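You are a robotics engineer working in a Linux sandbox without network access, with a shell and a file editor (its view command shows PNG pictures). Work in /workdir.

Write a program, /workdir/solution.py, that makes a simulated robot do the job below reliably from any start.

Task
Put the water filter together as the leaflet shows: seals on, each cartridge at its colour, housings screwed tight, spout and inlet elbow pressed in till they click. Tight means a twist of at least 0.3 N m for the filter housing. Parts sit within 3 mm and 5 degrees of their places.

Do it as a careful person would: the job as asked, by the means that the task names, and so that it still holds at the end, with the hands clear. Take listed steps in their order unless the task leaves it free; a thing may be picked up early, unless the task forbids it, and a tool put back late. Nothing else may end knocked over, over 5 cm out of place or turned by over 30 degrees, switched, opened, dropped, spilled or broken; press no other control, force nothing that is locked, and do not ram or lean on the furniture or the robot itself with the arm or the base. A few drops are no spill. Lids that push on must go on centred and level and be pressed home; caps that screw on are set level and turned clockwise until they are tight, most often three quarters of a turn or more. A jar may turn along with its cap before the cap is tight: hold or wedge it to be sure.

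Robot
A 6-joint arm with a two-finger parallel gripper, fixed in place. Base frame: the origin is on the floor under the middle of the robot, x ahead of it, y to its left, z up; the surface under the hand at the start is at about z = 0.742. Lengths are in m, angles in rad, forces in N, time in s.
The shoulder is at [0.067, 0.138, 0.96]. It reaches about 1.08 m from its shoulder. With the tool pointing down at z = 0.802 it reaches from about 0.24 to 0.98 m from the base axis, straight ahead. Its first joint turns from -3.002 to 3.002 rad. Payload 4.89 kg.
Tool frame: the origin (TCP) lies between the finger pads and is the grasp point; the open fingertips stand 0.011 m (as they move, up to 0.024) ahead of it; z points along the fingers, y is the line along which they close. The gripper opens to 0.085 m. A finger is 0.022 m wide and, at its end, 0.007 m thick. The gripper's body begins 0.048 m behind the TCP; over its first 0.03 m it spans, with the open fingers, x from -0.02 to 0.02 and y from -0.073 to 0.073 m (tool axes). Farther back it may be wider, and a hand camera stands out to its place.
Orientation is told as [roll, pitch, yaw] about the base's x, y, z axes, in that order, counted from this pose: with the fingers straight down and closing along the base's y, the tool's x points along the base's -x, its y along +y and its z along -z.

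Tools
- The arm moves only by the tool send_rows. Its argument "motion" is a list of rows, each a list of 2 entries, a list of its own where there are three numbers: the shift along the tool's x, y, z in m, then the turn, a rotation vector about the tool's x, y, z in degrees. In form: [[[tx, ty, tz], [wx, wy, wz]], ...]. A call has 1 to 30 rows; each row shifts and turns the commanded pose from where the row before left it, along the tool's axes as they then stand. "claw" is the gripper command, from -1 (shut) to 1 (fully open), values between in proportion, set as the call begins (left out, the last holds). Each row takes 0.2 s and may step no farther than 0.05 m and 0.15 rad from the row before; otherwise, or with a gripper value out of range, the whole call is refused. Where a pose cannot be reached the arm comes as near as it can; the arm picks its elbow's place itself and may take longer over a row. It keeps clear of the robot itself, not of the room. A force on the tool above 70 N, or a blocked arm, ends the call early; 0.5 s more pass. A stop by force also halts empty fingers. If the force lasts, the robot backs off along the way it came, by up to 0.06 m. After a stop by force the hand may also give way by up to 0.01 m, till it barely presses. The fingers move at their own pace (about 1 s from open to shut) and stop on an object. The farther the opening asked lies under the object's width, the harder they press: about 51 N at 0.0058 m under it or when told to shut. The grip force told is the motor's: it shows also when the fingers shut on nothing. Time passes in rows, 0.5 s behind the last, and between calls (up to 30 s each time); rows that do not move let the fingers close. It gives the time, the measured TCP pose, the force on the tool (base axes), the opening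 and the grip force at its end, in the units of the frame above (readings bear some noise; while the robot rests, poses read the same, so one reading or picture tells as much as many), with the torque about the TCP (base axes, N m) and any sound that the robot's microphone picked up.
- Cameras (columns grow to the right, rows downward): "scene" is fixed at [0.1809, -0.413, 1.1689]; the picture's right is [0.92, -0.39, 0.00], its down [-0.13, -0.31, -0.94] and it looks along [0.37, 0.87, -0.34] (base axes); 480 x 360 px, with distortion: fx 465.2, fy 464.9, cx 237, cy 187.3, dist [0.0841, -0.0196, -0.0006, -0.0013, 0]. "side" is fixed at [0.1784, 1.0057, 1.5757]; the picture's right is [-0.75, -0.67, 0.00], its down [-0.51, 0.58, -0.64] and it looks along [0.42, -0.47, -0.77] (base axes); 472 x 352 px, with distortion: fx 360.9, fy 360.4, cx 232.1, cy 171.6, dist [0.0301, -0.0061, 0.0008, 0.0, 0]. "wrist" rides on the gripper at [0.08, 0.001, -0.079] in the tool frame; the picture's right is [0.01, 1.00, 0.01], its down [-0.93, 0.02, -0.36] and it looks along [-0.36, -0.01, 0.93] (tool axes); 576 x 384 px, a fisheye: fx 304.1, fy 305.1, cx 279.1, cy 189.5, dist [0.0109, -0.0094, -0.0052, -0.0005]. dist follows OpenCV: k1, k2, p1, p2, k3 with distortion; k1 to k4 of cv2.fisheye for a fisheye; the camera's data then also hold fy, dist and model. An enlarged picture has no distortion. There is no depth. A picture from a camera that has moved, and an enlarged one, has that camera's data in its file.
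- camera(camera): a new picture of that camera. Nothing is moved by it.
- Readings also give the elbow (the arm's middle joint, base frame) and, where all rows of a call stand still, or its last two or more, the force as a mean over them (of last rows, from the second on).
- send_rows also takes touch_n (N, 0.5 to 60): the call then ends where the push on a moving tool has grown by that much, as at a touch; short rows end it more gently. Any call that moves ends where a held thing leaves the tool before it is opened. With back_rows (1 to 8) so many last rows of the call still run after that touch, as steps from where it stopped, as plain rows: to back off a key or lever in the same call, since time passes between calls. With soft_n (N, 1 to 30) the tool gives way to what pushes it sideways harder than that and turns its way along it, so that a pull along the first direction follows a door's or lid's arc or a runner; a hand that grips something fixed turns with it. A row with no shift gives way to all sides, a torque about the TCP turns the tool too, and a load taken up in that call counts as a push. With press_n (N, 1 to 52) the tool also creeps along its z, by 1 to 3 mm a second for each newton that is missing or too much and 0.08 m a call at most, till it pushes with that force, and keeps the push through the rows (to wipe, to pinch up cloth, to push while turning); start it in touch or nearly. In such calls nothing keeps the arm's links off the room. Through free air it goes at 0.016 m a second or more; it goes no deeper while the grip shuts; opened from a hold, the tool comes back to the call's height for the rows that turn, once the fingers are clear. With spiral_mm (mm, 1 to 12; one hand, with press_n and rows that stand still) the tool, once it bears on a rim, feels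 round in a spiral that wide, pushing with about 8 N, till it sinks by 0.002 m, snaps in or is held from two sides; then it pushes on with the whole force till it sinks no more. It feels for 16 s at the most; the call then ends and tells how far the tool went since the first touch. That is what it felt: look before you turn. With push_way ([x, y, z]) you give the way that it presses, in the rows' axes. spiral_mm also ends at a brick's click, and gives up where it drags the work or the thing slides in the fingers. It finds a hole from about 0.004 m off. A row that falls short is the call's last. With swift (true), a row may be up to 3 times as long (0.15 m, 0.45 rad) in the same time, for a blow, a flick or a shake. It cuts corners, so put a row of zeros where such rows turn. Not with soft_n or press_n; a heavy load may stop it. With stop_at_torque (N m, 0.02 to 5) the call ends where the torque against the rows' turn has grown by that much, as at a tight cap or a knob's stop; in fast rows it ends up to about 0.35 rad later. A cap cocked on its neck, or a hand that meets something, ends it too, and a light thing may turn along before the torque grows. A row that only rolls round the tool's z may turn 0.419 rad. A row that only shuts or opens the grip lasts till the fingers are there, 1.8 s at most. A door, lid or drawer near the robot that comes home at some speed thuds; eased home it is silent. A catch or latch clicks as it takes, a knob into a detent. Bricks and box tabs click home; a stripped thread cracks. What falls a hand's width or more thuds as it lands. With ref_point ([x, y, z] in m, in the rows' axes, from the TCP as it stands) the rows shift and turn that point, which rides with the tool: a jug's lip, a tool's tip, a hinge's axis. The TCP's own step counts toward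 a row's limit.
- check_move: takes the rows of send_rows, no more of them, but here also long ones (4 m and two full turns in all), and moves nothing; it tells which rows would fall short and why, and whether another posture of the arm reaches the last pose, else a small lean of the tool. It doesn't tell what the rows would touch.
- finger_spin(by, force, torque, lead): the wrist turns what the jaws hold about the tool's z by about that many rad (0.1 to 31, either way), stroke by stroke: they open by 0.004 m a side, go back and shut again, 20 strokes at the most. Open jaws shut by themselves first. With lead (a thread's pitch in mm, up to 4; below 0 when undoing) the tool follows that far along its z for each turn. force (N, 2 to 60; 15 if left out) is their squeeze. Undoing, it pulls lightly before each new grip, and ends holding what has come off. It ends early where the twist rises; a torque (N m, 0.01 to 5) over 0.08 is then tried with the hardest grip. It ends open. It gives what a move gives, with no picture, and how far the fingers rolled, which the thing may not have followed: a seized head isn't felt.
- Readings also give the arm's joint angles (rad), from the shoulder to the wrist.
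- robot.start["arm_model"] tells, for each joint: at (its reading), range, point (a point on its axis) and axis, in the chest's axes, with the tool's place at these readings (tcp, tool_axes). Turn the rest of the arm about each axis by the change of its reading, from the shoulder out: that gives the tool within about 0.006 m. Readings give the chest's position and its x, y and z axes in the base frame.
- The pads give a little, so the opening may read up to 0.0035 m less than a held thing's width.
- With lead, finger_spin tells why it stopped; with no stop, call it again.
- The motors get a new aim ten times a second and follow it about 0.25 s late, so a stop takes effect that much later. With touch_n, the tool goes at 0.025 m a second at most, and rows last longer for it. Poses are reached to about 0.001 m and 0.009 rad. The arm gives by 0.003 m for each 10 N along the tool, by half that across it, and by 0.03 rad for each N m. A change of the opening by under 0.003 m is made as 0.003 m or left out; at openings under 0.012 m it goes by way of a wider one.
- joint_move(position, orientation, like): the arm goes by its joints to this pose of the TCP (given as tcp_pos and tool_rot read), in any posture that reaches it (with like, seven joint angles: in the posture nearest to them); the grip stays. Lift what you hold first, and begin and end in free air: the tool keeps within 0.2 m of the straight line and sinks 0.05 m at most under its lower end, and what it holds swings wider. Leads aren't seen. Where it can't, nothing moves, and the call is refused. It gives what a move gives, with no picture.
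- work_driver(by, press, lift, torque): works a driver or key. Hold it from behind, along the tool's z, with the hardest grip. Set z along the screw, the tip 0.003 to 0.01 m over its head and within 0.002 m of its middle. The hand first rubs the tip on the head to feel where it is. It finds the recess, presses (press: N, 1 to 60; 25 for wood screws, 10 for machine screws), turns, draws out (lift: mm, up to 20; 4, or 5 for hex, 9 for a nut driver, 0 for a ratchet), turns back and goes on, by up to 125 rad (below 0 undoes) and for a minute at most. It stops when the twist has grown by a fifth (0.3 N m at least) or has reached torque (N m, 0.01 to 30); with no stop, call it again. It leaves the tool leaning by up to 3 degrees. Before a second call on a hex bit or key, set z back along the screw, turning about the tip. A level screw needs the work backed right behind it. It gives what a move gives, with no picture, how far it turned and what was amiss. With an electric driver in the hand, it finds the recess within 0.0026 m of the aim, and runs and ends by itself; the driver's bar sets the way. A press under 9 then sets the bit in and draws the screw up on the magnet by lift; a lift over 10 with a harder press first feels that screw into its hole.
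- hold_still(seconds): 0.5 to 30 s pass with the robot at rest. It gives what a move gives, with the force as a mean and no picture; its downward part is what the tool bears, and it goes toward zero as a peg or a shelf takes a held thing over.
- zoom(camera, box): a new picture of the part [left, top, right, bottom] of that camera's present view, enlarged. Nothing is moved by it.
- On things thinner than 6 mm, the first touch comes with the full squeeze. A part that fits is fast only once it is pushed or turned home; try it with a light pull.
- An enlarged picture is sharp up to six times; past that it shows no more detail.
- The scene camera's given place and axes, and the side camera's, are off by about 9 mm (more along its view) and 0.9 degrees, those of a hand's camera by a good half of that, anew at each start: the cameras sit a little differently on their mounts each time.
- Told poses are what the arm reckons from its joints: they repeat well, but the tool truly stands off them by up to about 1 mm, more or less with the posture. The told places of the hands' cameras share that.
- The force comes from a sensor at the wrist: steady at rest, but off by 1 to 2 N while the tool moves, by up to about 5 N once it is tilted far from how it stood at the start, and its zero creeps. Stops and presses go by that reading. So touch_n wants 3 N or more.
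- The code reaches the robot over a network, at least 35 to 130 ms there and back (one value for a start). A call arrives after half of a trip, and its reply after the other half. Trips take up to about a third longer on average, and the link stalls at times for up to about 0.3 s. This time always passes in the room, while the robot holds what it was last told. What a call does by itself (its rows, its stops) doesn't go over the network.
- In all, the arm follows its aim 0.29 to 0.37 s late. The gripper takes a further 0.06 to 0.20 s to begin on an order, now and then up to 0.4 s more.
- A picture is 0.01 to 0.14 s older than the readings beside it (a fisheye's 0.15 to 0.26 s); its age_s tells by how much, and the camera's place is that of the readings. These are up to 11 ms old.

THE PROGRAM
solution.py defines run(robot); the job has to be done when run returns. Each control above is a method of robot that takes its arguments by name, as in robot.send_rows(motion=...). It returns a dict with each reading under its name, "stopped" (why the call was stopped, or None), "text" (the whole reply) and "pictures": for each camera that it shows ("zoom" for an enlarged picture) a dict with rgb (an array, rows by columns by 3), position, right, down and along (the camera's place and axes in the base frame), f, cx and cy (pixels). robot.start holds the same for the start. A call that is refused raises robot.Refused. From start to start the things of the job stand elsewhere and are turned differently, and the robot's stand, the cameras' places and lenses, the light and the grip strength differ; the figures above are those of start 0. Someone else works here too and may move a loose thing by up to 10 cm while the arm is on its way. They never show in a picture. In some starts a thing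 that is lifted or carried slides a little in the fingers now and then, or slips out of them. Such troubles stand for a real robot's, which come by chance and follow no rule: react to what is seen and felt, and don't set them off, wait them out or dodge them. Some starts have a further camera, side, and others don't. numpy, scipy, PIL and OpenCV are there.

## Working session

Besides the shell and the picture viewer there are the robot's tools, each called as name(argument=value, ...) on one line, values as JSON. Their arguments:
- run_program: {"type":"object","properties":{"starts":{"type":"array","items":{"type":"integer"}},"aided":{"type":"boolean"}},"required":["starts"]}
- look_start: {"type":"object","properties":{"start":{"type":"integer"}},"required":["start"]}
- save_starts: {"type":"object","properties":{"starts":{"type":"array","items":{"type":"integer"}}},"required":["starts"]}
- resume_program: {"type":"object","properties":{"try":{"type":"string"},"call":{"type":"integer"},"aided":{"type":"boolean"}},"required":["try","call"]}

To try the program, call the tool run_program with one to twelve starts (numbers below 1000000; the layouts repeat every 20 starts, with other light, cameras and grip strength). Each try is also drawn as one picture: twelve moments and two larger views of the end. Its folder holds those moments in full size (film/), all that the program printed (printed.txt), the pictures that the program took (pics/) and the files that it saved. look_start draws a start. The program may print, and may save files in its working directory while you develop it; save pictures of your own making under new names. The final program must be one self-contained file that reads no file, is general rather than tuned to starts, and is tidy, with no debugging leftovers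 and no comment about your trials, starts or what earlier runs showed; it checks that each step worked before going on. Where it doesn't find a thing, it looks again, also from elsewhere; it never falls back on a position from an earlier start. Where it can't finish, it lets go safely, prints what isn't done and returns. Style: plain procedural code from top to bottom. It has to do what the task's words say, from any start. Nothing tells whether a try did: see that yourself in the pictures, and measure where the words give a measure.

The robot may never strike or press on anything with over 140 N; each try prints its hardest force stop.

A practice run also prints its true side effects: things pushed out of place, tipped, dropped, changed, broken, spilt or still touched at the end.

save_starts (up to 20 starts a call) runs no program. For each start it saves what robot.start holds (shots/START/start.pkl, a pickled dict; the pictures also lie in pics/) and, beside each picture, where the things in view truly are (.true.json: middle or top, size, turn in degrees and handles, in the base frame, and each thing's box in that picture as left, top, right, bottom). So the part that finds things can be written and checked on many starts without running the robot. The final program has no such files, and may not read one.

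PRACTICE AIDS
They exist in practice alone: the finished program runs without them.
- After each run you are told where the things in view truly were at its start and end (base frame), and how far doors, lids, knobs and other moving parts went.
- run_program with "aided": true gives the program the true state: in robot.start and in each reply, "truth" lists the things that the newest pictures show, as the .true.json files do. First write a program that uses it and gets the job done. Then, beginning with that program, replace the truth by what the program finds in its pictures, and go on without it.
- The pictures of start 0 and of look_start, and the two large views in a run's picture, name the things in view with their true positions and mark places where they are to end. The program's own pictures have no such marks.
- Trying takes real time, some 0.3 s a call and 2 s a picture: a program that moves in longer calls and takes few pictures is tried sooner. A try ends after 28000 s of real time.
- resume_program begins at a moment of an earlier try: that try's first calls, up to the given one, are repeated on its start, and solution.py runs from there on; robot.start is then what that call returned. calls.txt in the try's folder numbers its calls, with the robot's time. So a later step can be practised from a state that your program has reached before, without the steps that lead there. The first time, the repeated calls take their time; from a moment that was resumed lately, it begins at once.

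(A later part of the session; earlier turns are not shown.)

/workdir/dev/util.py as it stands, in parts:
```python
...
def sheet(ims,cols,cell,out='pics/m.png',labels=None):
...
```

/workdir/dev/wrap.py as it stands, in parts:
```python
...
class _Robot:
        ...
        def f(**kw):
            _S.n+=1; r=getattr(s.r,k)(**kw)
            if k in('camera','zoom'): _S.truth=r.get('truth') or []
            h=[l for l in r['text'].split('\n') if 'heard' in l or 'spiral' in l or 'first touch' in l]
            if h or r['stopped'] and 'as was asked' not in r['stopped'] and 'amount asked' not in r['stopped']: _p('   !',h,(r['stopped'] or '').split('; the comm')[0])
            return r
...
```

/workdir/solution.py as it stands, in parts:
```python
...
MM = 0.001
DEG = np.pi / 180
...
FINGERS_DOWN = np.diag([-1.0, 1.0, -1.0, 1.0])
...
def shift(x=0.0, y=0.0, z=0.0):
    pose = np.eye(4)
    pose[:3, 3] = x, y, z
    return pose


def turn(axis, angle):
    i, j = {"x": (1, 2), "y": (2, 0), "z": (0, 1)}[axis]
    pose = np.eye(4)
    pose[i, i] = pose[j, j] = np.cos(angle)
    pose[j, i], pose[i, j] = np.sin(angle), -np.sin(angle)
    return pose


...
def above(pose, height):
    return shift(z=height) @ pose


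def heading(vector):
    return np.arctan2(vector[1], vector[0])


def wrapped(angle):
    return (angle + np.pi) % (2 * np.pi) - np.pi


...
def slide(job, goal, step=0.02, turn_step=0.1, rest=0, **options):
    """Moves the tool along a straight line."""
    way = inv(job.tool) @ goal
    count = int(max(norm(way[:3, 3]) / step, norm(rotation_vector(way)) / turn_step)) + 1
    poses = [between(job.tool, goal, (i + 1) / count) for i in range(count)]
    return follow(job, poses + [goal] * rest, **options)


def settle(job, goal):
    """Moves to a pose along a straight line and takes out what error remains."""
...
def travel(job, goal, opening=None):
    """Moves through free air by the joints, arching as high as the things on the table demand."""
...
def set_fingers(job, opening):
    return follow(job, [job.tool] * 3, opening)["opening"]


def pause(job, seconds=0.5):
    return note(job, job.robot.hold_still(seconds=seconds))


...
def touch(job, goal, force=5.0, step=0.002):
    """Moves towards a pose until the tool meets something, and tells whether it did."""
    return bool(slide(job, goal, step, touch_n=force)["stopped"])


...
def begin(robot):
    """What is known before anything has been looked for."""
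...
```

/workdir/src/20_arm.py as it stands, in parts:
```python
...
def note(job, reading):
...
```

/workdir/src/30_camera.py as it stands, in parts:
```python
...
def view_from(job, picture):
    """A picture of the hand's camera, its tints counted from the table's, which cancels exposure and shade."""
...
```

run_program(starts=[100,101], aided=true)

```text
start 100: the program ran to its end; ended at 1068 s after 631 calls; force stops 0; side effects: none; picture: runs/020_start100/film.png
truly, at the start (base frame, m): filter base middle [0.572, 0.523, 0.771], turned -95.0 degrees; housing seal middle [0.716, 0.6, 0.76], turned -86.0 degrees; white filter cartridge middle [0.424, 0.643, 0.79], turned 133.0 degrees; housing seal middle [0.722, 0.526, 0.76], turned -86.0 degrees; blue filter cartridge middle [0.656, 0.789, 0.79], turned 106.0 degrees; housing seal middle [0.727, 0.453, 0.76], turned -86.0 degrees; black filter cartridge middle [0.444, 0.793, 0.79], turned -148.0 degrees; filter housing middle [0.531, 0.224, 0.77], turned -73.0 degrees; filter housing middle [0.721, 0.164, 0.77], turned 101.0 degrees; filter housing middle [0.776, 0.35, 0.77], turned 17.0 degrees; filter spout middle [0.566, 0.071, 0.76], turned -130.0 degrees; inlet elbow middle [0.811, 0.68, 0.751], turned 129.0 degrees; spout holder middle [0.587, 0.068, 0.758], turned 96.0 degrees; seal holder middle [0.722, 0.526, 0.75], turned -86.0 degrees
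truly, at the end (base frame, m): filter base middle [0.572, 0.523, 0.771], turned -95.0 degrees; housing seal middle [0.71, 0.6, 0.76], turned -85.0 degrees; white filter cartridge middle [0.424, 0.643, 0.79], turned 133.0 degrees; housing seal middle [0.63, 0.42, 0.769], turned -115.0 degrees; blue filter cartridge middle [0.656, 0.789, 0.79], turned 106.0 degrees; housing seal middle [0.58, 0.606, 0.781], turned -99.0 degrees; black filter cartridge middle [0.444, 0.793, 0.79], turned -148.0 degrees; filter housing middle [0.531, 0.224, 0.77], turned -73.0 degrees; filter housing middle [0.721, 0.164, 0.77], turned 101.0 degrees; filter housing middle [0.776, 0.35, 0.77], turned 17.0 degrees; filter spout middle [0.566, 0.071, 0.76], turned -130.0 degrees; inlet elbow middle [0.811, 0.68, 0.751], turned 129.0 degrees; seal holder middle [0.716, 0.526, 0.75], turned -85.0 degrees; leaflet middle [0.951, 0.565, 0.867], turned -87.0 degrees; spout holder middle [0.587, 0.068, 0.758], turned 96.0 degrees; elbow holder middle [0.755, 0.786, 0.758], turned 95.0 degrees
[-20.7   8.  -14.2]
 684 c399 measure seal False 0.35 (722.3 551.2 753.0) t9 moved 0.0 err[ 12.1 -49.1  -5.2]
Mishap with the seal: the seal is nowhere to be seen
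 684 c399 withdraw (627.9 567.4 983.1) t155 0.0499 [1.3, 0.9, 0.6]
 698 c407 measure base True 0.89 (571.3 522.5 778.3) t0 moved 0.3 err[-0.7 -0.5  0.3]
 739 c433 tour 0.48 9
 752 c439 measure seal False 0.47 (611.0 433.6 751.7) t5 moved 0.0 err[-19.1  13.6 -15.6]
 762 c445 measure seal False 0.46 (611.4 435.0 753.0) t7 moved 0.0 err[-18.5  15.2 -14.3]
 773 c451 measure seal False 0.23 (654.6 593.4 756.0) t26 moved 0.0 err[-55.9  -7.2  -2.4]
 783 c457 measure seal False 0.30 (700.5 551.4 749.8) t14 moved 0.0 err[ -9.6 -49.   -8.5]
 823 c486 tour 0.8 10
 835 c492 measure seal False 0.31 (701.5 553.4 744.0) t17 moved 0.0 err[ -8.4 -47.  -14.3]
 848 c498 measure seal False 0.29 (700.2 552.0 748.9) t11 moved 0.0 err[ -9.9 -48.3  -9.4]
 857 c504 measure seal False 0.31 (701.7 553.8 743.3) t18 moved 0.0 err[ -8.2 -46.7 -15. ]
 866 c510 measure seal False 0.20 (674.7 580.2 732.9) t9 moved 0.0 err[-35.1 -20.  -25.4]
Mishap with the seal: the seal is nowhere to be seen
 866 c510 withdraw (546.4 679.2 953.1) t144 0.0499 [1.1, 1.2, -0.4]
 878 c518 measure base True 0.86 (571.3 522.5 778.4) t0 moved 0.1 err[-0.7 -0.5  0.4]
 918 c544 tour 0.48 9
 930 c550 measure seal False 0.37 (609.9 430.4 736.4) t15 moved 0.0 err[-20.5  10.5 -30.9]
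 940 c556 measure seal False 0.33 (612.0 431.4 740.0) t28 moved 0.0 err[-18.8  11.2 -27.5]
 952 c562 measure seal False 0.35 (695.2 551.1 754.2) t11 moved 0.0 err[-14.7 -49.2  -4.1]
 962 c568 measure seal False 0.34 (698.6 550.7 750.8) t16 moved 0.0 err[-11.9 -49.3  -7.5]
1002 c597 tour 0.8 10
1016 c603 measure seal False 0.32 (700.4 551.1 749.9) t14 moved 0.0 err[ -9.7 -49.3  -8.4]
1026 c609 measure seal False 0.33 (700.7 551.4 749.0) t16 moved 0.0 err[ -9.4 -49.   -9.3]
1038 c615 measure seal False 0.34 (604.3 418.5 787.7) t65 moved 0.0 err[-26.9  -2.5  19.4]
1050 c621 measure seal False 0.56 (617.7 414.8 772.1) t88 moved 0.0 err[-14.   -5.    3.2]
Mishap with the seal: the seal is nowhere to be seen
1050 c621 withdraw (613.0 485.6 989.6) t158 0.0499 [0.7, 0.0, 0.1]
1063 c629 measure base True 0.87 (571.3 522.4 778.3) t0 moved 0.2 err[-0.7 -0.6  0.3]
Stopped: the seal could not be fitted. Not done: seal, seal, cartridge, cartridge, cartridge, housing, housing, housing, elbow, spout.
1063 c629 withdraw (644.7 408.2 954.8) t144 0.0499 [0.6, -0.3, 0.7]
1068 c631 real 952 cpu 261

start 101: the program ran to its end; ended at 2118 s after 1136 calls; force stops 1, the hardest at 85 N; side effects: none; picture: runs/020_start101/film.png
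truly, at the start (base frame, m): filter base middle [0.55, 0.134, 0.779], turned 115.0 degrees; housing seal middle [0.772, 0.199, 0.768], turned -80.0 degrees; white filter cartridge middle [0.386, 0.309, 0.799], turned -109.0 degrees; housing seal middle [0.785, 0.123, 0.768], turned -80.0 degrees; blue filter cartridge middle [0.672, 0.516, 0.799], turned -133.0 degrees; housing seal middle [0.798, 0.048, 0.768], turned -80.0 degrees; black filter cartridge middle [0.549, -0.085, 0.799], turned 100.0 degrees; filter housing middle [0.581, 0.401, 0.803], turned -78.0 degrees; filter housing middle [0.597, -0.222, 0.777], turned -55.0 degrees; filter housing middle [0.755, -0.179, 0.777], turned -10.0 degrees; filter spout middle [0.778, -0.073, 0.842], turned -83.0 degrees; inlet elbow middle [0.766, 0.299, 0.757], turned 26.0 degrees; spout holder middle [0.802, -0.07, 0.765], turned -83.0 degrees; seal holder middle [0.785, 0.123, 0.757], turned -80.0 degrees
truly, at the end (base frame, m): filter base middle [0.497, 0.132, 0.779], turned 176.0 degrees; housing seal middle [0.497, 0.132, 0.788], turned -26.0 degrees; white filter cartridge middle [0.586, 0.126, 0.836], turned -43.0 degrees; housing seal middle [0.586, 0.127, 0.788], turned -3.0 degrees; blue filter cartridge middle [0.498, 0.133, 0.837], turned -80.0 degrees; housing seal middle [0.408, 0.137, 0.788], turned -4.0 degrees; black filter cartridge middle [0.409, 0.139, 0.836], turned 166.0 degrees; filter housing middle [0.581, 0.401, 0.803], turned -78.0 degrees; filter housing middle [0.586, 0.125, 0.846], turned -139.0 degrees; filter housing middle [0.429, 0.725, 0.777], turned 90.0 degrees; filter spout middle [0.517, -0.247, 0.84], turned -116.0 degrees; inlet elbow middle [0.783, 0.274, 0.757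], turned 97.0 degrees; elbow holder middle [0.84, 0.33, 0.765], turned -98.0 degrees
 -1.1]
1478 c842 measure elbow True 0.95 (756.7 279.2 757.6) t90 moved 46.8 err[ 0.7 -0.4 -0.1]
1488 c848 measure housing False 0.63 (809.2 -190.1 775.3) t90 moved 0.0 err[ 37.3 123.6  -1.8]
1535 c877 tour 0.48 10
1549 c883 measure housing False 0.12 (340.6 -190.3 750.6) t2 moved 0.0 err[-377.2  112.6   28.1]
1575 c895 measure housing False 0.70 (289.6 -302.8 915.8) t149 moved 131.4 err[-432.6   29.8   91.9]
1608 c907 measure housing False 0.54 (224.2 -387.1 827.4) t97 moved 48.3 err[-439.9  -86.3   43.5]
1636 c919 measure housing False 0.65 (188.4 -506.9 791.8) t92 moved 115.3 err[-486.7 -168.2   12.8]
1687 c954 tour 0.8 12
1708 c960 measure housing False 0.26 (1083.2 -141.4 757.5) t87 moved 0.0 err[411.2 134.4 -17. ]
1723 c966 measure housing False 0.26 (1083.2 -141.4 757.5) t87 moved 0.0 err[411.2 134.4 -17.1]
1732 c972 measure housing False 0.25 (1078.9 -140.6 762.5) t90 moved 0.0 err[408.2 137.3 -14.1]
1745 c978 measure housing False 0.21 (580.8 -283.0 841.8) t175 moved 0.0 err[-139.4   26.3   10.5]
1745 c978 take housing w 56 cost 0.0 tilt 45 awk 1.2
Mishap with the housing: the hand met something on its way
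1761 c985 withdraw (669.0 -294.1 819.1) t136 0.0683 [-0.1, -0.4, 0.4]
1780 c995 measure base True 0.89 (491.7 133.7 785.9) t0 moved 0.4 err[-0.3 -0.3 -0.4]
1790 c1001 measure housing True 0.81 (770.5 -322.3 777.0) t91 moved 0.6 err[ 0.5 -1.  -1.4]
1802 c1011 measure spout False 0.83 (802.8 -65.8 764.5) t2 moved 0.0 err[262.3 175.7   0.8]
1854 c1040 tour 0.48 10
1879 c1049 measure spout True 0.81 (541.9 -262.5 762.1) t4 moved 15.0 err[-1.  -2.7 -3.3]
1879 c1049 take housing w 56 cost 0.6 tilt 20 awk 0.3
1905 c1059   taken dz 0.1 open 55.1
1912 c1062   in hand [-0.6 -0.1  0.8] [ 0.2 -1.2 -0.3] 0.92 err[-0.7 -0.3 -0.3] lean 71
1938 c1075 measure base False 0.51 (492.2 133.6 785.5) t0 moved 0.6 err[ 0.2 -0.3 -0.8]
1987 c1104 tour 0.48 10
2023 c1116 measure base False 0.46 (491.7 133.5 785.8) t0 moved 162.5 err[-0.3 -0.5 -0.5]
2067 c1128 measure base False 0.56 (662.8 140.3 785.8) t0 moved 242.3 err[170.8   6.3  -0.5]
Mishap with the housing: there is no place to look from
2067 c1128 withdraw (603.2 314.9 1030.2) t144 0.0551 [1.2, -1.5, -0.3]
2105 c1131    ! [] stopped in row 13: the force on the tool passed its limit at 85 N (the readings are from after the stop)
Stopped: there is no place to look from. Not done: housing, housing, housing, elbow, spout.
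2114 c1134 withdraw (498.4 194.0 967.9) t142 0.0677 [1.5, -1.3, 0.4]
2118 c1136 real 4931 cpu 538
```

```bash
cd /workdir; head -42 runs/020_start100/printed.txt; echo; head -122 runs/020_start101/printed.txt
```

```text
  32 c26 tour 0.48 9
  87 c51 base (571.3 522.5 778.5) t0 mm 0.997 ('white', 'blue', 'black') err[-0.7 -0.5  0.5]
 130 c60 measure elbow True 0.94 (785.6 671.1 751.3) t90 moved 4.3 err[-0.6  0.1 -0.4]
 140 c66 measure housing True 0.85 (730.5 112.5 770.0) t90 moved 2.5 err[-1.1 -0.5 -0.2]
 153 c75 measure spout True 0.73 (640.1 86.0 774.9) t99 moved 3.3 err[ 0.8  0.3 -1.3]
 153 c75 survey [('bas', 0.0), ('hol', 0.74), ('hol', 0.63), ('sea', 0.77), ('sea', 0.77), ('sea', 0.74), ('car', 0.81), ('car', 0.9), ('car', 0.94), ('elb', 0.94), ('hou', 0.65), ('hou', 0.8), ('hou', 0.85), ('spo', 0.73)]
 153 c75 == seal real 159
 166 c81 measure seal True 0.96 (726.5 452.5 758.1) t0 moved 3.0 err[-0.5 -0.5 -0.2]
 166 c82 take seal w 4 cost 0.0 tilt 12 awk 1.1
 188 c89   taken dz 1.9 open 4.9
 193 c92   in hand [-1.2  3.3  4.9] [-10.9  -1.8  -0.7] 0.80 err[-3.4 -1.2 -0.9] lean 12
 193 c93   base check True 0.82 [-0.3  0.4  0. ]
 199 c97   seated (-0.2 0.0 18.8) t0 [-0.1, -0.7, 0.1]
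 230 c115   seal (0.5 -0.6 0.2) t1 0.85
 230 c115 == seal real 232
 237 c121 measure seal True 0.99 (721.3 526.1 758.4) t0 moved 3.0 err[-0.8  0.1  0.1]
 237 c122 take seal w 4 cost 0.0 tilt 12 awk 1.0
 264 c135   taken dz 2.0 open 3.5
 268 c138   in hand [0. 0. 0.] [-0.  0. -0.] 0.47 err[-3.9  8.7  6. ] lean 12
 268 c139   base check True 0.96 [-0.1  0.2  0. ]
 273 c142   seated (0.6 0.7 21.2) t0 [0.0, -0.5, 1.4]
Mishap with the seal: the seal does not lie flat round its neck
 301 c159 withdraw (705.4 446.5 959.4) t175 0.0499 [0.9, 0.2, 0.7]
 312 c167 measure base True 0.90 (571.5 522.6 778.3) t0 moved 0.3 err[-0.5 -0.4  0.3]
 319 c173 measure seal False 0.99 (571.3 522.5 779.0) t0 moved 0.0 err[ -8.7 -83.5  -0.3]
 322 c176    ! ['heard: thud'] 
 355 c199 tour 0.48 9
 376 c211 measure seal False 0.61 (675.9 595.8 805.7) t16 moved 75.5 err[-33.7  -4.4  47.4]
 398 c223 measure seal False 0.72 (676.0 615.6 801.2) t9 moved 78.9 err[-33.7  15.7  42.9]
 408 c229 measure seal False 0.23 (601.0 418.3 796.0) t34 moved 0.0 err[-29.6  -2.5  28.5]
 421 c235 measure seal False 0.59 (618.6 412.8 772.5) t91 moved 0.0 err[-13.1  -7.1   3.5]
 463 c264 tour 0.8 10
 476 c270 measure seal False 0.46 (613.4 441.0 754.2) t5 moved 0.0 err[-16.7  20.8 -13.1]
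 487 c276 measure seal False 0.35 (725.8 554.2 747.9) t20 moved 0.0 err[ 15.7 -46.4 -10.5]
 497 c282 measure seal False 0.23 (674.9 573.3 738.1) t11 moved 0.0 err[-35.3 -27.  -20.2]
 507 c288 measure seal False 0.21 (674.1 571.0 740.5) t16 moved 0.0 err[-36.2 -29.3 -17.8]
Mishap with the seal: the seal is nowhere to be seen
 507 c288 withdraw (576.8 600.0 985.6) t156 0.0499 [1.2, 0.7, 0.2]
 519 c296 measure base True 0.88 (571.4 522.5 778.0) t0 moved 0.3 err[-0.6 -0.5  0. ]
 555 c322 tour 0.48 9
 568 c328 measure seal False 0.42 (610.8 435.9 752.6) t22 moved 0.0 err[-19.2  15.2 -14.8]
 578 c334 measure seal False 0.30 (701.0 551.8 748.3) t16 moved 0.0 err[ -9.1 -48.7 -10. ]

  36 c29 tour 0.48 10
  88 c54 base (549.9 134.1 785.9) t0 mm 1.044 ('white', 'blue', 'black') err[-0.1  0.1 -0.4]
 131 c63 measure elbow True 0.90 (763.2 325.6 757.8) t90 moved 1.7 err[ 0.4 -0.8  0.1]
 140 c69 measure housing True 0.72 (580.5 401.0 748.6) t0 moved 1.8 err[-0.3 -0.3  0.1]
 159 c78 measure spout True 0.83 (802.8 -65.8 764.5) t2 moved 10.2 err[ 1.3  1.7 -1.2]
 159 c78 survey [('bas', 0.0), ('hol', 0.74), ('hol', 0.66), ('sea', 0.78), ('sea', 0.79), ('sea', 0.76), ('car', 0.74), ('car', 0.88), ('car', 0.91), ('elb', 0.9), ('hou', 0.63), ('hou', 0.63), ('hou', 0.72), ('spo', 0.83)]
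 159 c78 == seal real 177
 171 c84 measure seal True 1.00 (784.6 122.6 766.0) t1 moved 2.2 err[-0.4 -0.4 -0.2]
 171 c85 take seal w 5 cost 0.0 tilt 12 awk 0.7
 200 c93   taken dz 2.6 open 5.3
 205 c96   in hand [-1.1  3.2  6.4] [-13.2  -4.4  -0.6] 0.70 err[-0.2 -3.4 -2. ] lean 11
 205 c97   base check True 1.00 [-0.2  0.2  0. ]
 209 c99   seated (-0.2 -0.0 19.4) t0 [0.9, -0.3, 1.4]
 236 c116   seal (0.6 -1.0 0.4) t1 0.83
 236 c116 == seal real 247
 244 c122 measure seal True 1.00 (771.2 198.2 766.3) t1 moved 2.3 err[-0.8 -0.8  0.1]
 244 c123 take seal w 5 cost 0.0 tilt 12 awk 0.8
 270 c131   taken dz 0.7 open 5.0
 276 c134   in hand [0.7 1.6 6.3] [-13.6  -1.3   0.5] 0.69 err[-4.6 -3.9 -3.7] lean 12
 276 c135   base check True 0.94 [ 0.   0.2 -0. ]
 281 c138   seated (-0.0 -0.5 19.4) t0 [0.9, -0.3, 0.8]
 311 c155   seal (-0.3 1.0 -0.6) t1 0.83
 311 c155 == seal real 315
 319 c161 measure seal True 1.00 (798.0 47.0 766.0) t1 moved 2.2 err[ 0.  -1.  -0.2]
 319 c162 take seal w 5 cost 0.0 tilt 12 awk 0.7
 344 c174   taken dz 2.2 open 5.0
 350 c177   in hand [-1.7  3.4  4.7] [-9.5 -1.5 -1.1] 0.70 err[-0.  -1.9 -1.1] lean 12
 350 c178   base check True 0.95 [-0.   0.3  0. ]
 355 c181   seated (-0.6 0.3 19.3) t0 [0.5, -0.1, 0.6]
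 382 c197   seal (-0.2 1.6 -0.4) t0 0.82
 382 c197 == white cartridge real 380
 390 c203 measure white cartridge True 0.95 (386.2 308.2 747.4) t0 moved 1.5 err[ 0.2 -0.8 -1.5]
 390 c204 take white cartridge w 37 cost 0.0 tilt 0 awk 0.0
 405 c212   taken dz 0.1 open 37.3
 410 c215   in hand [ 0.  -0.2 -0.7] [ 0.1 -0.3  0. ] 0.85 err[ 0.1  0.3 -0.9] lean 0
 410 c216   base check True 0.72 [0.7 0.2 0. ]
 414 c218   seated (0.2 -0.4 12.7) t0 [0.9, -0.6, 1.2]
 432 c228   push 35 proud -0.3
 432 c228 == blue cartridge real 462
 440 c234 measure blue cartridge True 0.96 (671.7 515.8 747.6) t0 moved 1.3 err[-0.4 -0.2 -1.3]
 440 c235 take blue cartridge w 37 cost 0.0 tilt 0 awk 0.0
 459 c246   taken dz 0.5 open 36.0
 465 c249   in hand [-0.7  0.7 -0.6] [-0.4 -0.3 -0. ] 0.89 err[ 0.1  0.4 -1. ] lean 0
 465 c250   base check True 0.93 [ 0.2 -0.1 -0. ]
 471 c254   seated (0.1 -0.3 12.5) t0 [0.0, -0.7, 0.9]
 489 c264   push 35 proud -0.2
 489 c264 == black cartridge real 548
 497 c270 measure black cartridge True 0.95 (549.2 -85.4 747.8) t0 moved 1.7 err[ 0.2 -0.3 -1.1]
 497 c271 take black cartridge w 37 cost 0.0 tilt 0 awk 0.0
 520 c282   taken dz 0.1 open 35.3
 534 c286   in hand [-0.8  0.4  0.2] [-0.1 -0.5 -0. ] 0.83 err[-0.1 -0.3 -0.4] lean 0
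 534 c287   base check True 0.92 [ 0.2  0.3 -0. ]
 539 c289   seated (0.0 -0.1 12.0) t0 [1.1, 0.4, -0.1]
 553 c297   push 35 proud -0.2
 553 c297 == housing real 646
 562 c303 measure housing True 0.78 (646.5 -198.3 776.9) t90 moved 1.8 err[ 0.4 -0.   0.2]
 562 c304 take housing w 56 cost 0.0 tilt 45 awk 1.2
 588 c316   taken dz 0.0 open 56.8
 595 c319   in hand [-1.2 -0.1 -0.6] [ 0.1 -0.2 -0.1] 0.84 err[1.2 0.1 0.9] lean 45
 615 c332 measure base False 0.49 (550.0 134.1 785.7) t1 moved 0.2 err[ 0.1  0.2 -0.6]
 664 c361 tour 0.48 10
 683 c367 measure base False 0.13 (633.9 -3.7 785.9) t0 moved 0.0 err[  83.9 -137.7   -0.4]
 727 c379 measure base False 0.69 (512.1 214.2 785.7) t0 moved 253.6 err[-37.9  80.2  -0.6]
 759 c391 measure base False 0.57 (549.9 134.1 785.9) t0 moved 0.9 err[-0.1  0.1 -0.4]
 804 c403 measure base False 0.55 (550.1 134.1 785.9) t0 moved 88.9 err[ 0.1  0.1 -0.4]
 856 c435 tour 0.8 11
 883 c441 measure base True 0.69 (550.0 133.8 785.7) t0 moved 0.6 err[-0.  -0.2 -0.6]
 883 c441   base check False 0.08 [-75.9 263.7  -0. ]
 904 c445   in hand [0.7 0.3 1.2] [-0.2  2.1  0.2] 0.84 err[-0.9 -0.5 -0.4] lean 45
 915 c452    ! ['the tool went since the first touch: [-0.003, 0.0019, -0.0001]'] 
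 932 c452   seated (3.1 3.6 11.0) t0 [0.0, 2.3, 8.2]
 968 c462   screw  2.9/5.3/0.06
 989 c469   screw  2.9/2.0/0.06
1010 c475   screw  2.9/99.8/0.06
1040 c491   screw  2.2/97.4/-0.16 2.2/97.4/-0.19 2.2/97.4/-0.21 2.3/97.4/-0.23 2.3/97.4/-0.25 2.3/97.4/-0.26 2.3/97.4/-0.30 2.4/97.3/-0.30 2.5/97.1/-0.31 2.7/97.2/-0.29 2.8/97.1/0.07
1282 c734   screw  -2.9/97.1/-0.30 -2.9/97.1/-0.32 -2.8/97.2/-0.27 -2.8/97.2/-0.29 -2.8/97.2/-0.30 -2.8/97.2/-0.32 -2.8/97.2/-0.31 -2.7/97.2/-0.29 -2.7/97.2/-0.28 -2.7/97.2/-0.31 -2.6/97.1/-0.31 -2.6/96.9/-0.30 -2.6/96.9/-0.31 -2.6/96.9/-0.31 -2.5/97.0/-0.27 -2.5/97.0/-0.28 -2.5/97.0/-0.29 -2.5/97.1/-0.29 -2.5/97.1/-0.31 -2.4/97.1/-0.30 -2.4/97.1/-0.31 -2.4/97.1/-0.27 -2.4/97.1/-0.30 -2.3/97.1/-0.30 -2.3/96.9/-0.31 -2.3/96.9/-0.31 -2.3/96.9/-0.30 -2.2/97.2/-0.29 -2.2/97.2/-0.31 -2.2/97.2/-0.31 -2.2/97.2/-0.29 -2.2/97.2/-0.31 -2.1/97.1/-0.31 -2.1/97.0/-0.29 -2.1/97.0/-0.31 -2.1/97.0/-0.30 -2.0/97.0/-0.28 -2.0/97.0/-0.30 -2.0/96.9/-0.30 -2.0/96.9/-0.30 -2.0/96.8/-0.30 -1.9/96.8/-0.29 -1.9/96.8/-0.30 -1.9/96.7/-0.30 -1.9/96.7/-0.31 -1.8/96.7/-0.31 -1.8/96.7/-0.29 -1.8/97.0/-0.30 -1.8/97.0/-0.31 -1.8/96.9/-0.29 -1.7/96.9/-0.30 -1.7/96.9/-0.32 -1.7/96.8/-0.31 -1.7/96.8/-0.31 -1.7/96.8/-0.31 -1.6/96.8/-0.30 -1.6/96.7/-0.31 -1.6/96.5/-0.31 -1.6/96.5/-0.30 -1.5/96.5/-0.31 -1.5/96.5/-0.30 -1.5/96.5/-0.31 -1.5/96.5/-0.31 -1.5/96.5/-0.30 -1.4/96.5/-0.31 -1.4/96.5/-0.32 -1.4/96.5/-0.29 -1.4/96.5/-0.31 -1.4/96.5/-0.32 -1.3/96.5/-0.30 -1.3/96.5/-0.30 -1.3/96.5/-0.30 -1.3/96.4/-0.31 -1.3/96.4/-0.31 -1.2/96.2/-0.30 -1.2/96.2/-0.30 -1.2/96.5/-0.29 -1.2/96.5/-0.31 -1.1/96.5/-0.32 -1.1/96.5/-0.30 -1.1/96.5/-0.33 -1.1/96.4/-0.31 -1.0/96.2/-0.29 -1.0/96.2/-0.30 -1.0/96.2/-0.30 -1.0/96.3/-0.31 -1.0/96.3/-0.32 -0.9/96.2/-0.30 -0.9/96.2/-0.29 -0.9/96.2/-0.29 -0.9/96.0/-0.30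 -0.8/96.0/-0.30 -0.8/96.0/-0.31 -0.8/95.9/-0.32 -0.8/96.1/-0.30 -0.7/96.1/-0.31 -0.7/96.1/-0.32 -0.7/96.0/-0.29 -0.7/96.0/-0.32 -0.6/96.0/-0.31 -0.6/96.0/-0.32 -0.6/96.1/-0.32 -0.6/96.1/-0.30 -0.6/96.1/-0.31 -0.5/95.8/-0.31 -0.5/96.0/-0.30 -0.5/96.0/-0.32 -0.5/96.0/-0.31 -0.4/95.9/-0.32 -0.4/95.9/-0.31 -0.4/95.9/-0.29 -0.4/95.9/-0.29 -0.3/95.9/-0.31 -0.3/95.9/-0.31 -0.3/95.8/-0.31 -0.3/96.0/-0.32 -0.2/95.8/-0.32 -0.2/95.8/-0.29 -0.2/95.8/-0.31 -0.2/95.8/-0.30 -0.1/95.9/-0.29 -0.1/95.7/-0.28 -0.1/95.7/-0.30 -0.1/95.7/-0.30 -0.1/95.7/-0.30 -0.0/95.9/-0.32 -0.0/95.9/-0.30 0.0/95.9/-0.31 0.0/96.0/-0.31 0.1/96.0/-0.29 0.1/96.0/-0.30 0.1/96.0/-0.32 0.1/96.0/-0.30 0.1/96.0/-0.29 0.2/96.0/-0.30 0.2/96.0/-0.32 0.2/96.0/-0.30 0.2/95.9/-0.31 0.3/95.9/-0.31 0.3/95.9/-0.31 0.3/95.9/-0.30 0.3/95.9/-0.32 0.4/96.2/-0.30 0.4/96.2/-0.30 0.4/96.2/-0.31 0.4/96.2/-0.30 0.5/95.9/-0.30 0.5/95.9/-0.31 0.5/95.9/-0.31 0.5/95.9/-0.31 0.5/95.8/-0.32 0.6/95.9/-0.29 0.6/95.8/-0.32 0.6/95.9/-0.32 0.6/95.9/-0.28 0.7/95.9/-0.31 0.7/95.9/-0.31 0.7/95.9/-0.29 0.7/95.9/-0.30 0.8/95.7/-0.30 0.8/95.7/-0.33 0.8/95.7/-0.30 0.8/95.7/-0.30 0.8/95.7/-0.32 0.9/95.7/-0.33 0.9/95.7/-0.31 0.9/95.8/-0.29 0.9/95.8/-0.30 1.0/95.8/-0.30 1.0/95.8/-0.30 1.0/95.8/-0.30 1.0/95.8/-0.30 1.0/95.8/-0.30 1.1/95.8/-0.30 1.1/95.8/-0.29 1.1/95.8/-0.32 1.1/95.8/-0.30 1.2/95.8/-0.30 1.2/95.8/-0.31 1.2/95.8/-0.32 1.2/95.8/-0.30 1.2/95.8/-0.31 1.3/95.8/-0.30 1.3/95.8/-0.31 1.3/95.8/-0.32 1.3/95.8/-0.29 1.3/95.8/-0.32 1.4/95.8/-0.33 1.4/95.9/-0.30 1.4/95.9/-0.30 1.4/95.9/-0.30 1.5/95.9/-0.29 1.5/95.9/-0.31 1.5/95.9/-0.33 1.5/95.7/-0.31 1.6/95.7/-0.32 1.6/95.7/-0.31 1.6/95.8/-0.32 1.6/95.8/-0.32 1.6/95.8/-0.30 1.7/95.8/-0.31 1.7/95.8/-0.32 1.7/95.8/-0.30 1.7/95.7/-0.29 1.7/95.7/-0.31 1.8/95.6/-0.32 1.8/95.7/-0.32 1.8/95.6/-0.31 1.8/95.6/-0.32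 1.9/95.8/-0.32 1.9/95.8/-0.30 1.9/95.8/-0.33 1.9/95.8/-0.30 2.0/95.8/-0.30 2.0/95.8/-0.31 2.0/95.8/-0.32 2.0/95.8/-0.33 2.1/95.8/-0.29 2.1/95.8/-0.30 2.1/95.8/-0.31 2.1/95.8/-0.30 2.1/95.8/-0.32 2.2/95.8/-0.31 2.2/95.8/-0.31 2.2/95.8/-0.32 2.2/95.8/-0.30 2.2/95.8/-0.31 2.3/95.8/-0.32 2.3/95.8/-0.32 2.3/95.7/-0.32 2.3/95.7/-0.31 2.3/95.7/-0.31 2.4/95.7/-0.32 2.5/95.9/-0.33 2.7/95.9/-0.30 2.8/95.8/0.09
Mishap with the housing: the fingers did not get a proper hold
1290 c737 withdraw (587.8 53.9 894.7) t180 0.0 [1.2, 0.2, -0.4]
1305 c747 measure base False 0.69 (550.0 133.8 785.7) t0 moved 0.0 err[58.  -0.2 -0.6]
1356 c776 tour 0.48 10
1376 c782 measure base True 0.85 (491.6 133.4 785.8) t0 moved 0.8 err[-0.4 -0.6 -0.5]
1384 c788 measure housing False 0.78 (587.5 53.4 791.0) t0 moved 0.0 err[  7.5 -74.6  -0.5]
1426 c817 tour 0.48 10
1443 c823 measure housing True 0.78 (770.3 -322.2 776.4) t90 moved 1.9 err[ 0.2 -1.4 -1.1]
1478 c842 measure elbow True 0.95 (756.7 279.2 757.6) t90 moved 46.8 err[ 0.7 -0.4 -0.1]
1488 c848 measure housing False 0.63 (809.2 -190.1 775.3) t90 moved 0.0 err[ 37.3 123.6  -1.8]
1535 c877 tour 0.48 10
1549 c883 measure housing False 0.12 (340.6 -190.3 750.6) t2 moved 0.0 err[-377.2  112.6   28.1]
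1575 c895 measure housing False 0.70 (289.6 -302.8 915.8) t149 moved 131.4 err[-432.6   29.8   91.9]
1608 c907 measure housing False 0.54 (224.2 -387.1 827.4) t97 moved 48.3 err[-439.9  -86.3   43.5]
1636 c919 measure housing False 0.65 (188.4 -506.9 791.8) t92 moved 115.3 err[-486.7 -168.2   12.8]
1687 c954 tour 0.8 12
1708 c960 measure housing False 0.26 (1083.2 -141.4 757.5) t87 moved 0.0 err[411.2 134.4 -17. ]
1723 c966 measure housing False 0.26 (1083.2 -141.4 757.5) t87 moved 0.0 err[411.2 134.4 -17.1]
1732 c972 measure housing False 0.25 (1078.9 -140.6 762.5) t90 moved 0.0 err[408.2 137.3 -14.1]
1745 c978 measure housing False 0.21 (580.8 -283.0 841.8) t175 moved 0.0 err[-139.4   26.3   10.5]
1745 c978 take housing w 56 cost 0.0 tilt 45 awk 1.2
Mishap with the housing: the hand met something on its way
1761 c985 withdraw (669.0 -294.1 819.1) t136 0.0683 [-0.1, -0.4, 0.4]
1780 c995 measure base True 0.89 (491.7 133.7 785.9) t0 moved 0.4 err[-0.3 -0.3 -0.4]
1790 c1001 measure housing True 0.81 (770.5 -322.3 777.0) t91 moved 0.6 err[ 0.5 -1.  -1.4]
1802 c1011 measure spout False 0.83 (802.8 -65.8 764.5) t2 moved 0.0 err[262.3 175.7   0.8]
1854 c1040 tour 0.48 10
1879 c1049 measure spout True 0.81 (541.9 -262.5 762.1) t4 moved 15.0 err[-1.  -2.7 -3.3]
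1879 c1049 take housing w 56 cost 0.6 tilt 20 awk 0.3
1905 c1059   taken dz 0.1 open 55.1
1912 c1062   in hand [-0.6 -0.1  0.8] [ 0.2 -1.2 -0.3] 0.92 err[-0.7 -0.3 -0.3] lean 71
1938 c1075 measure base False 0.51 (492.2 133.6 785.5) t0 moved 0.6 err[ 0.2 -0.3 -0.8]
1987 c1104 tour 0.48 10
2023 c1116 measure base False 0.46 (491.7 133.5 785.8) t0 moved 162.5 err[-0.3 -0.5 -0.5]
2067 c1128 measure base False 0.56 (662.8 140.3 785.8) t0 moved 242.3 err[170.8   6.3  -0.5]
Mishap with the housing: there is no place to look from
2067 c1128 withdraw (603.2 314.9 1030.2) t144 0.0551 [1.2, -1.5, -0.3]
2105 c1131    ! [] stopped in row 13: the force on the tool passed its limit at 85 N (the readings are from after the stop)
Stopped: there is no place to look from. Not done: housing, housing, housing, elbow, spout.
2114 c1134 withdraw (498.4 194.0 967.9) t142 0.0677 [1.5, -1.3, 0.4]
2118 c1136 real 4931 cpu 538
```

```bash
cd /workdir && cat >> dev/lib.py <<'EOF'
def replay(run,n=None):
    """job state saved at or before call n of a run, and a function view(n)"""
    d=glob.glob(f'runs/{run}*')[0]; F=sorted(glob.glob(d+'/state_*.pkl')); f=[f for f in F if n is None or int(f.split('_')[-2])<=n][-1]
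    job=SimpleNamespace(**pickle.load(open(f,'rb'))); R={r[0]:r for r in pickle.load(open(d+'/views.pkl','rb'))}; job.overview=[]
    def view(k):
        _,pic,rd,tr=R[k]; j=copy(job); note(j,{'text':'',**rd}); v=view_from(j,{**pic,'rgb':cv2.imdecode(pic['rgb'],1)}); v.truth=tr; v.n=k; return v
    job.lens=view(min(R)); view.all=sorted(R); view.after=lambda n,c:[view(k) for k in view.all if k>n and view.all.index(k)<[i for i,q in enumerate(view.all) if q>n][0]+c]
    return job,view
EOF
cat > dev/pv.py <<'EOF'
import sys,pickle,glob; sys.path.insert(0,'dev')
from util import *
ims=[];L=[]
for a in sys.argv[3:]:
    run,ns=a.split(':'); R=pickle.load(open(glob.glob(f'runs/{run}*')[0]+'/views.pkl','rb'))
    for n in ns.split(','):
        lo,hi=(list(map(int,n.split('-')))*2)[:2]
        for r in R:
            if lo<=r[0]<=hi: ims.append(cv2.imdecode(r[1]['rgb'],1)); L.append(f'{run[-4:]} c{r[0]}')
sheet(ims,int(sys.argv[1]),int(sys.argv[2]),labels=L)
EOF
python dev/pv.py 4 400 020_start100:92,138,139,155-158 020_start101:96,319,320; sed -n '476,486p' runs/020_start101/calls.txt | cut -c1-250
```

```text
476 1011.3 s send_rows
477 1015.5 s send_rows
478 1017.5 s send_rows
479 1019.1 s send_rows
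480 1027.5 s send_rows
481 1028.5 s send_rows
482 1029.5 s send_rows
483 1030.5 s send_rows
484 1031.4 s send_rows
485 1032.4 s send_rows
486 1033.3 s send_rows
```

View /workdir/pics/m.png

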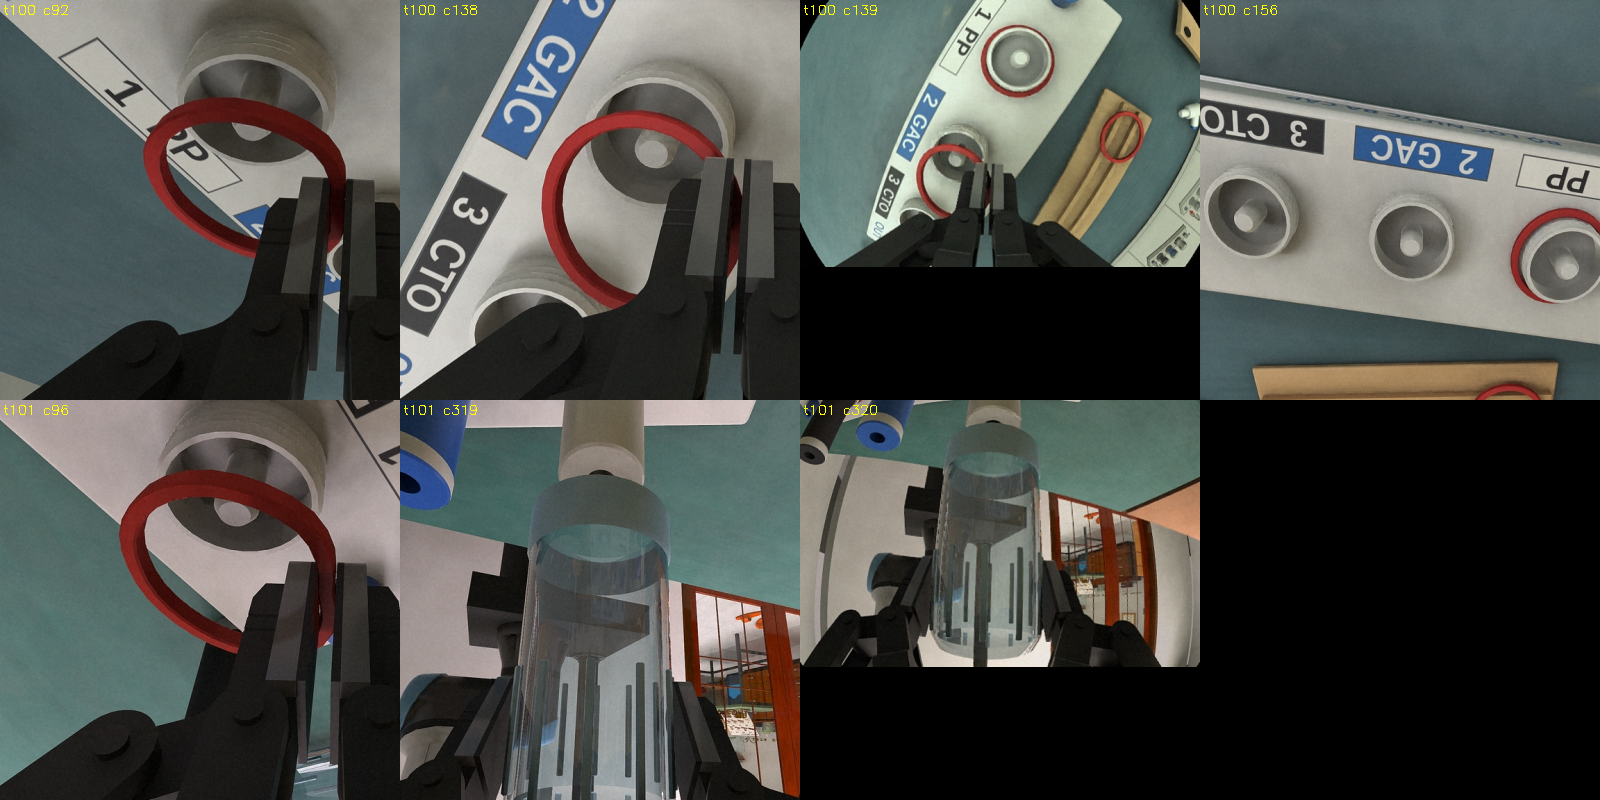

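```bash
cd /workdir
cat > dev/exp_seal.py <<'EOF'
def run(robot):
    job=begin(robot); T=robot.start['truth']; S=[t for t in T if t['name']=='housing seal']
    c=np.mean([t['centre'] for t in S],0); job.table=c[2]-.018
    travel(job,shift(*(c+[0,0,.16]))@turn('z',heading(c))@FINGERS_DOWN)
    def seals(): pause(job); return [t for t in robot.camera(camera='wrist')['truth'] if t['name']=='housing seal']
    S=seals(); P=[np.array(t['centre']) for t in S]; row=heading(P[0]-P[1]); k=S[0]['size'][0]/.055; z0=P[0][2]
    for i,(az,ask,dep) in enumerate([(0,5,4),(90,5,4),(0,3.5,4),(90,3.5,4),(0,2,4),(90,2,4),(90,5,2),(90,3.5,2),(45,4.3,4)]):
        p=P[i%len(P)]; a=row+az*DEG
        if np.cos(a-heading(p))>0: a+=np.pi
        G=shift(p[0],p[1],z0)@turn('z',a)@shift(.0258*k,0,.0245-dep*MM)@turn('z',np.pi/2)@FINGERS_DOWN
        G=min((G,G@turn('z',np.pi)),key=lambda G:abs(wrapped(heading(-G[:3,0])-heading(p))))
        try:
            travel(job,above(G,.03),.013); settle(job,above(G,.01)); t=touch(job,G,3.5,.001)
            if t: slide(job,above(job.tool,.0005))
            G=job.tool; o=set_fingers(job,ask*MM); f=job.reading['finger_force']; slide(job,above(G,.03),.01); slide(job,above(G,.03)@shift(.04),.04); slide(job,above(G,.03),.04)
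            h=min(seals(),key=lambda t:norm(t['centre']-p)); o2=job.reading['opening']
            settle(job,above(G,.002)); set_fingers(job,.013); slide(job,above(G,.06)); e=min(seals(),key=lambda t:norm(t['centre']-p)); P[i%len(P)]=np.array(e['centre'])
            print(az,ask,'tip %.1f'%(1000*(G[2,3]-.0245-z0)),int(t),'open %.1f %.1f F%.0f'%(o*1000,o2*1000,f),'up %.0f'%(1000*(h['centre'][2]-z0)),'tilt',h.get('tilt'),'back',np.round(1000*(e['centre']-p)))
        except RuntimeError as e: print(e)
EOF
cat src/*.py dev/exp_seal.py > solution.py
```

```text
(no output)
```

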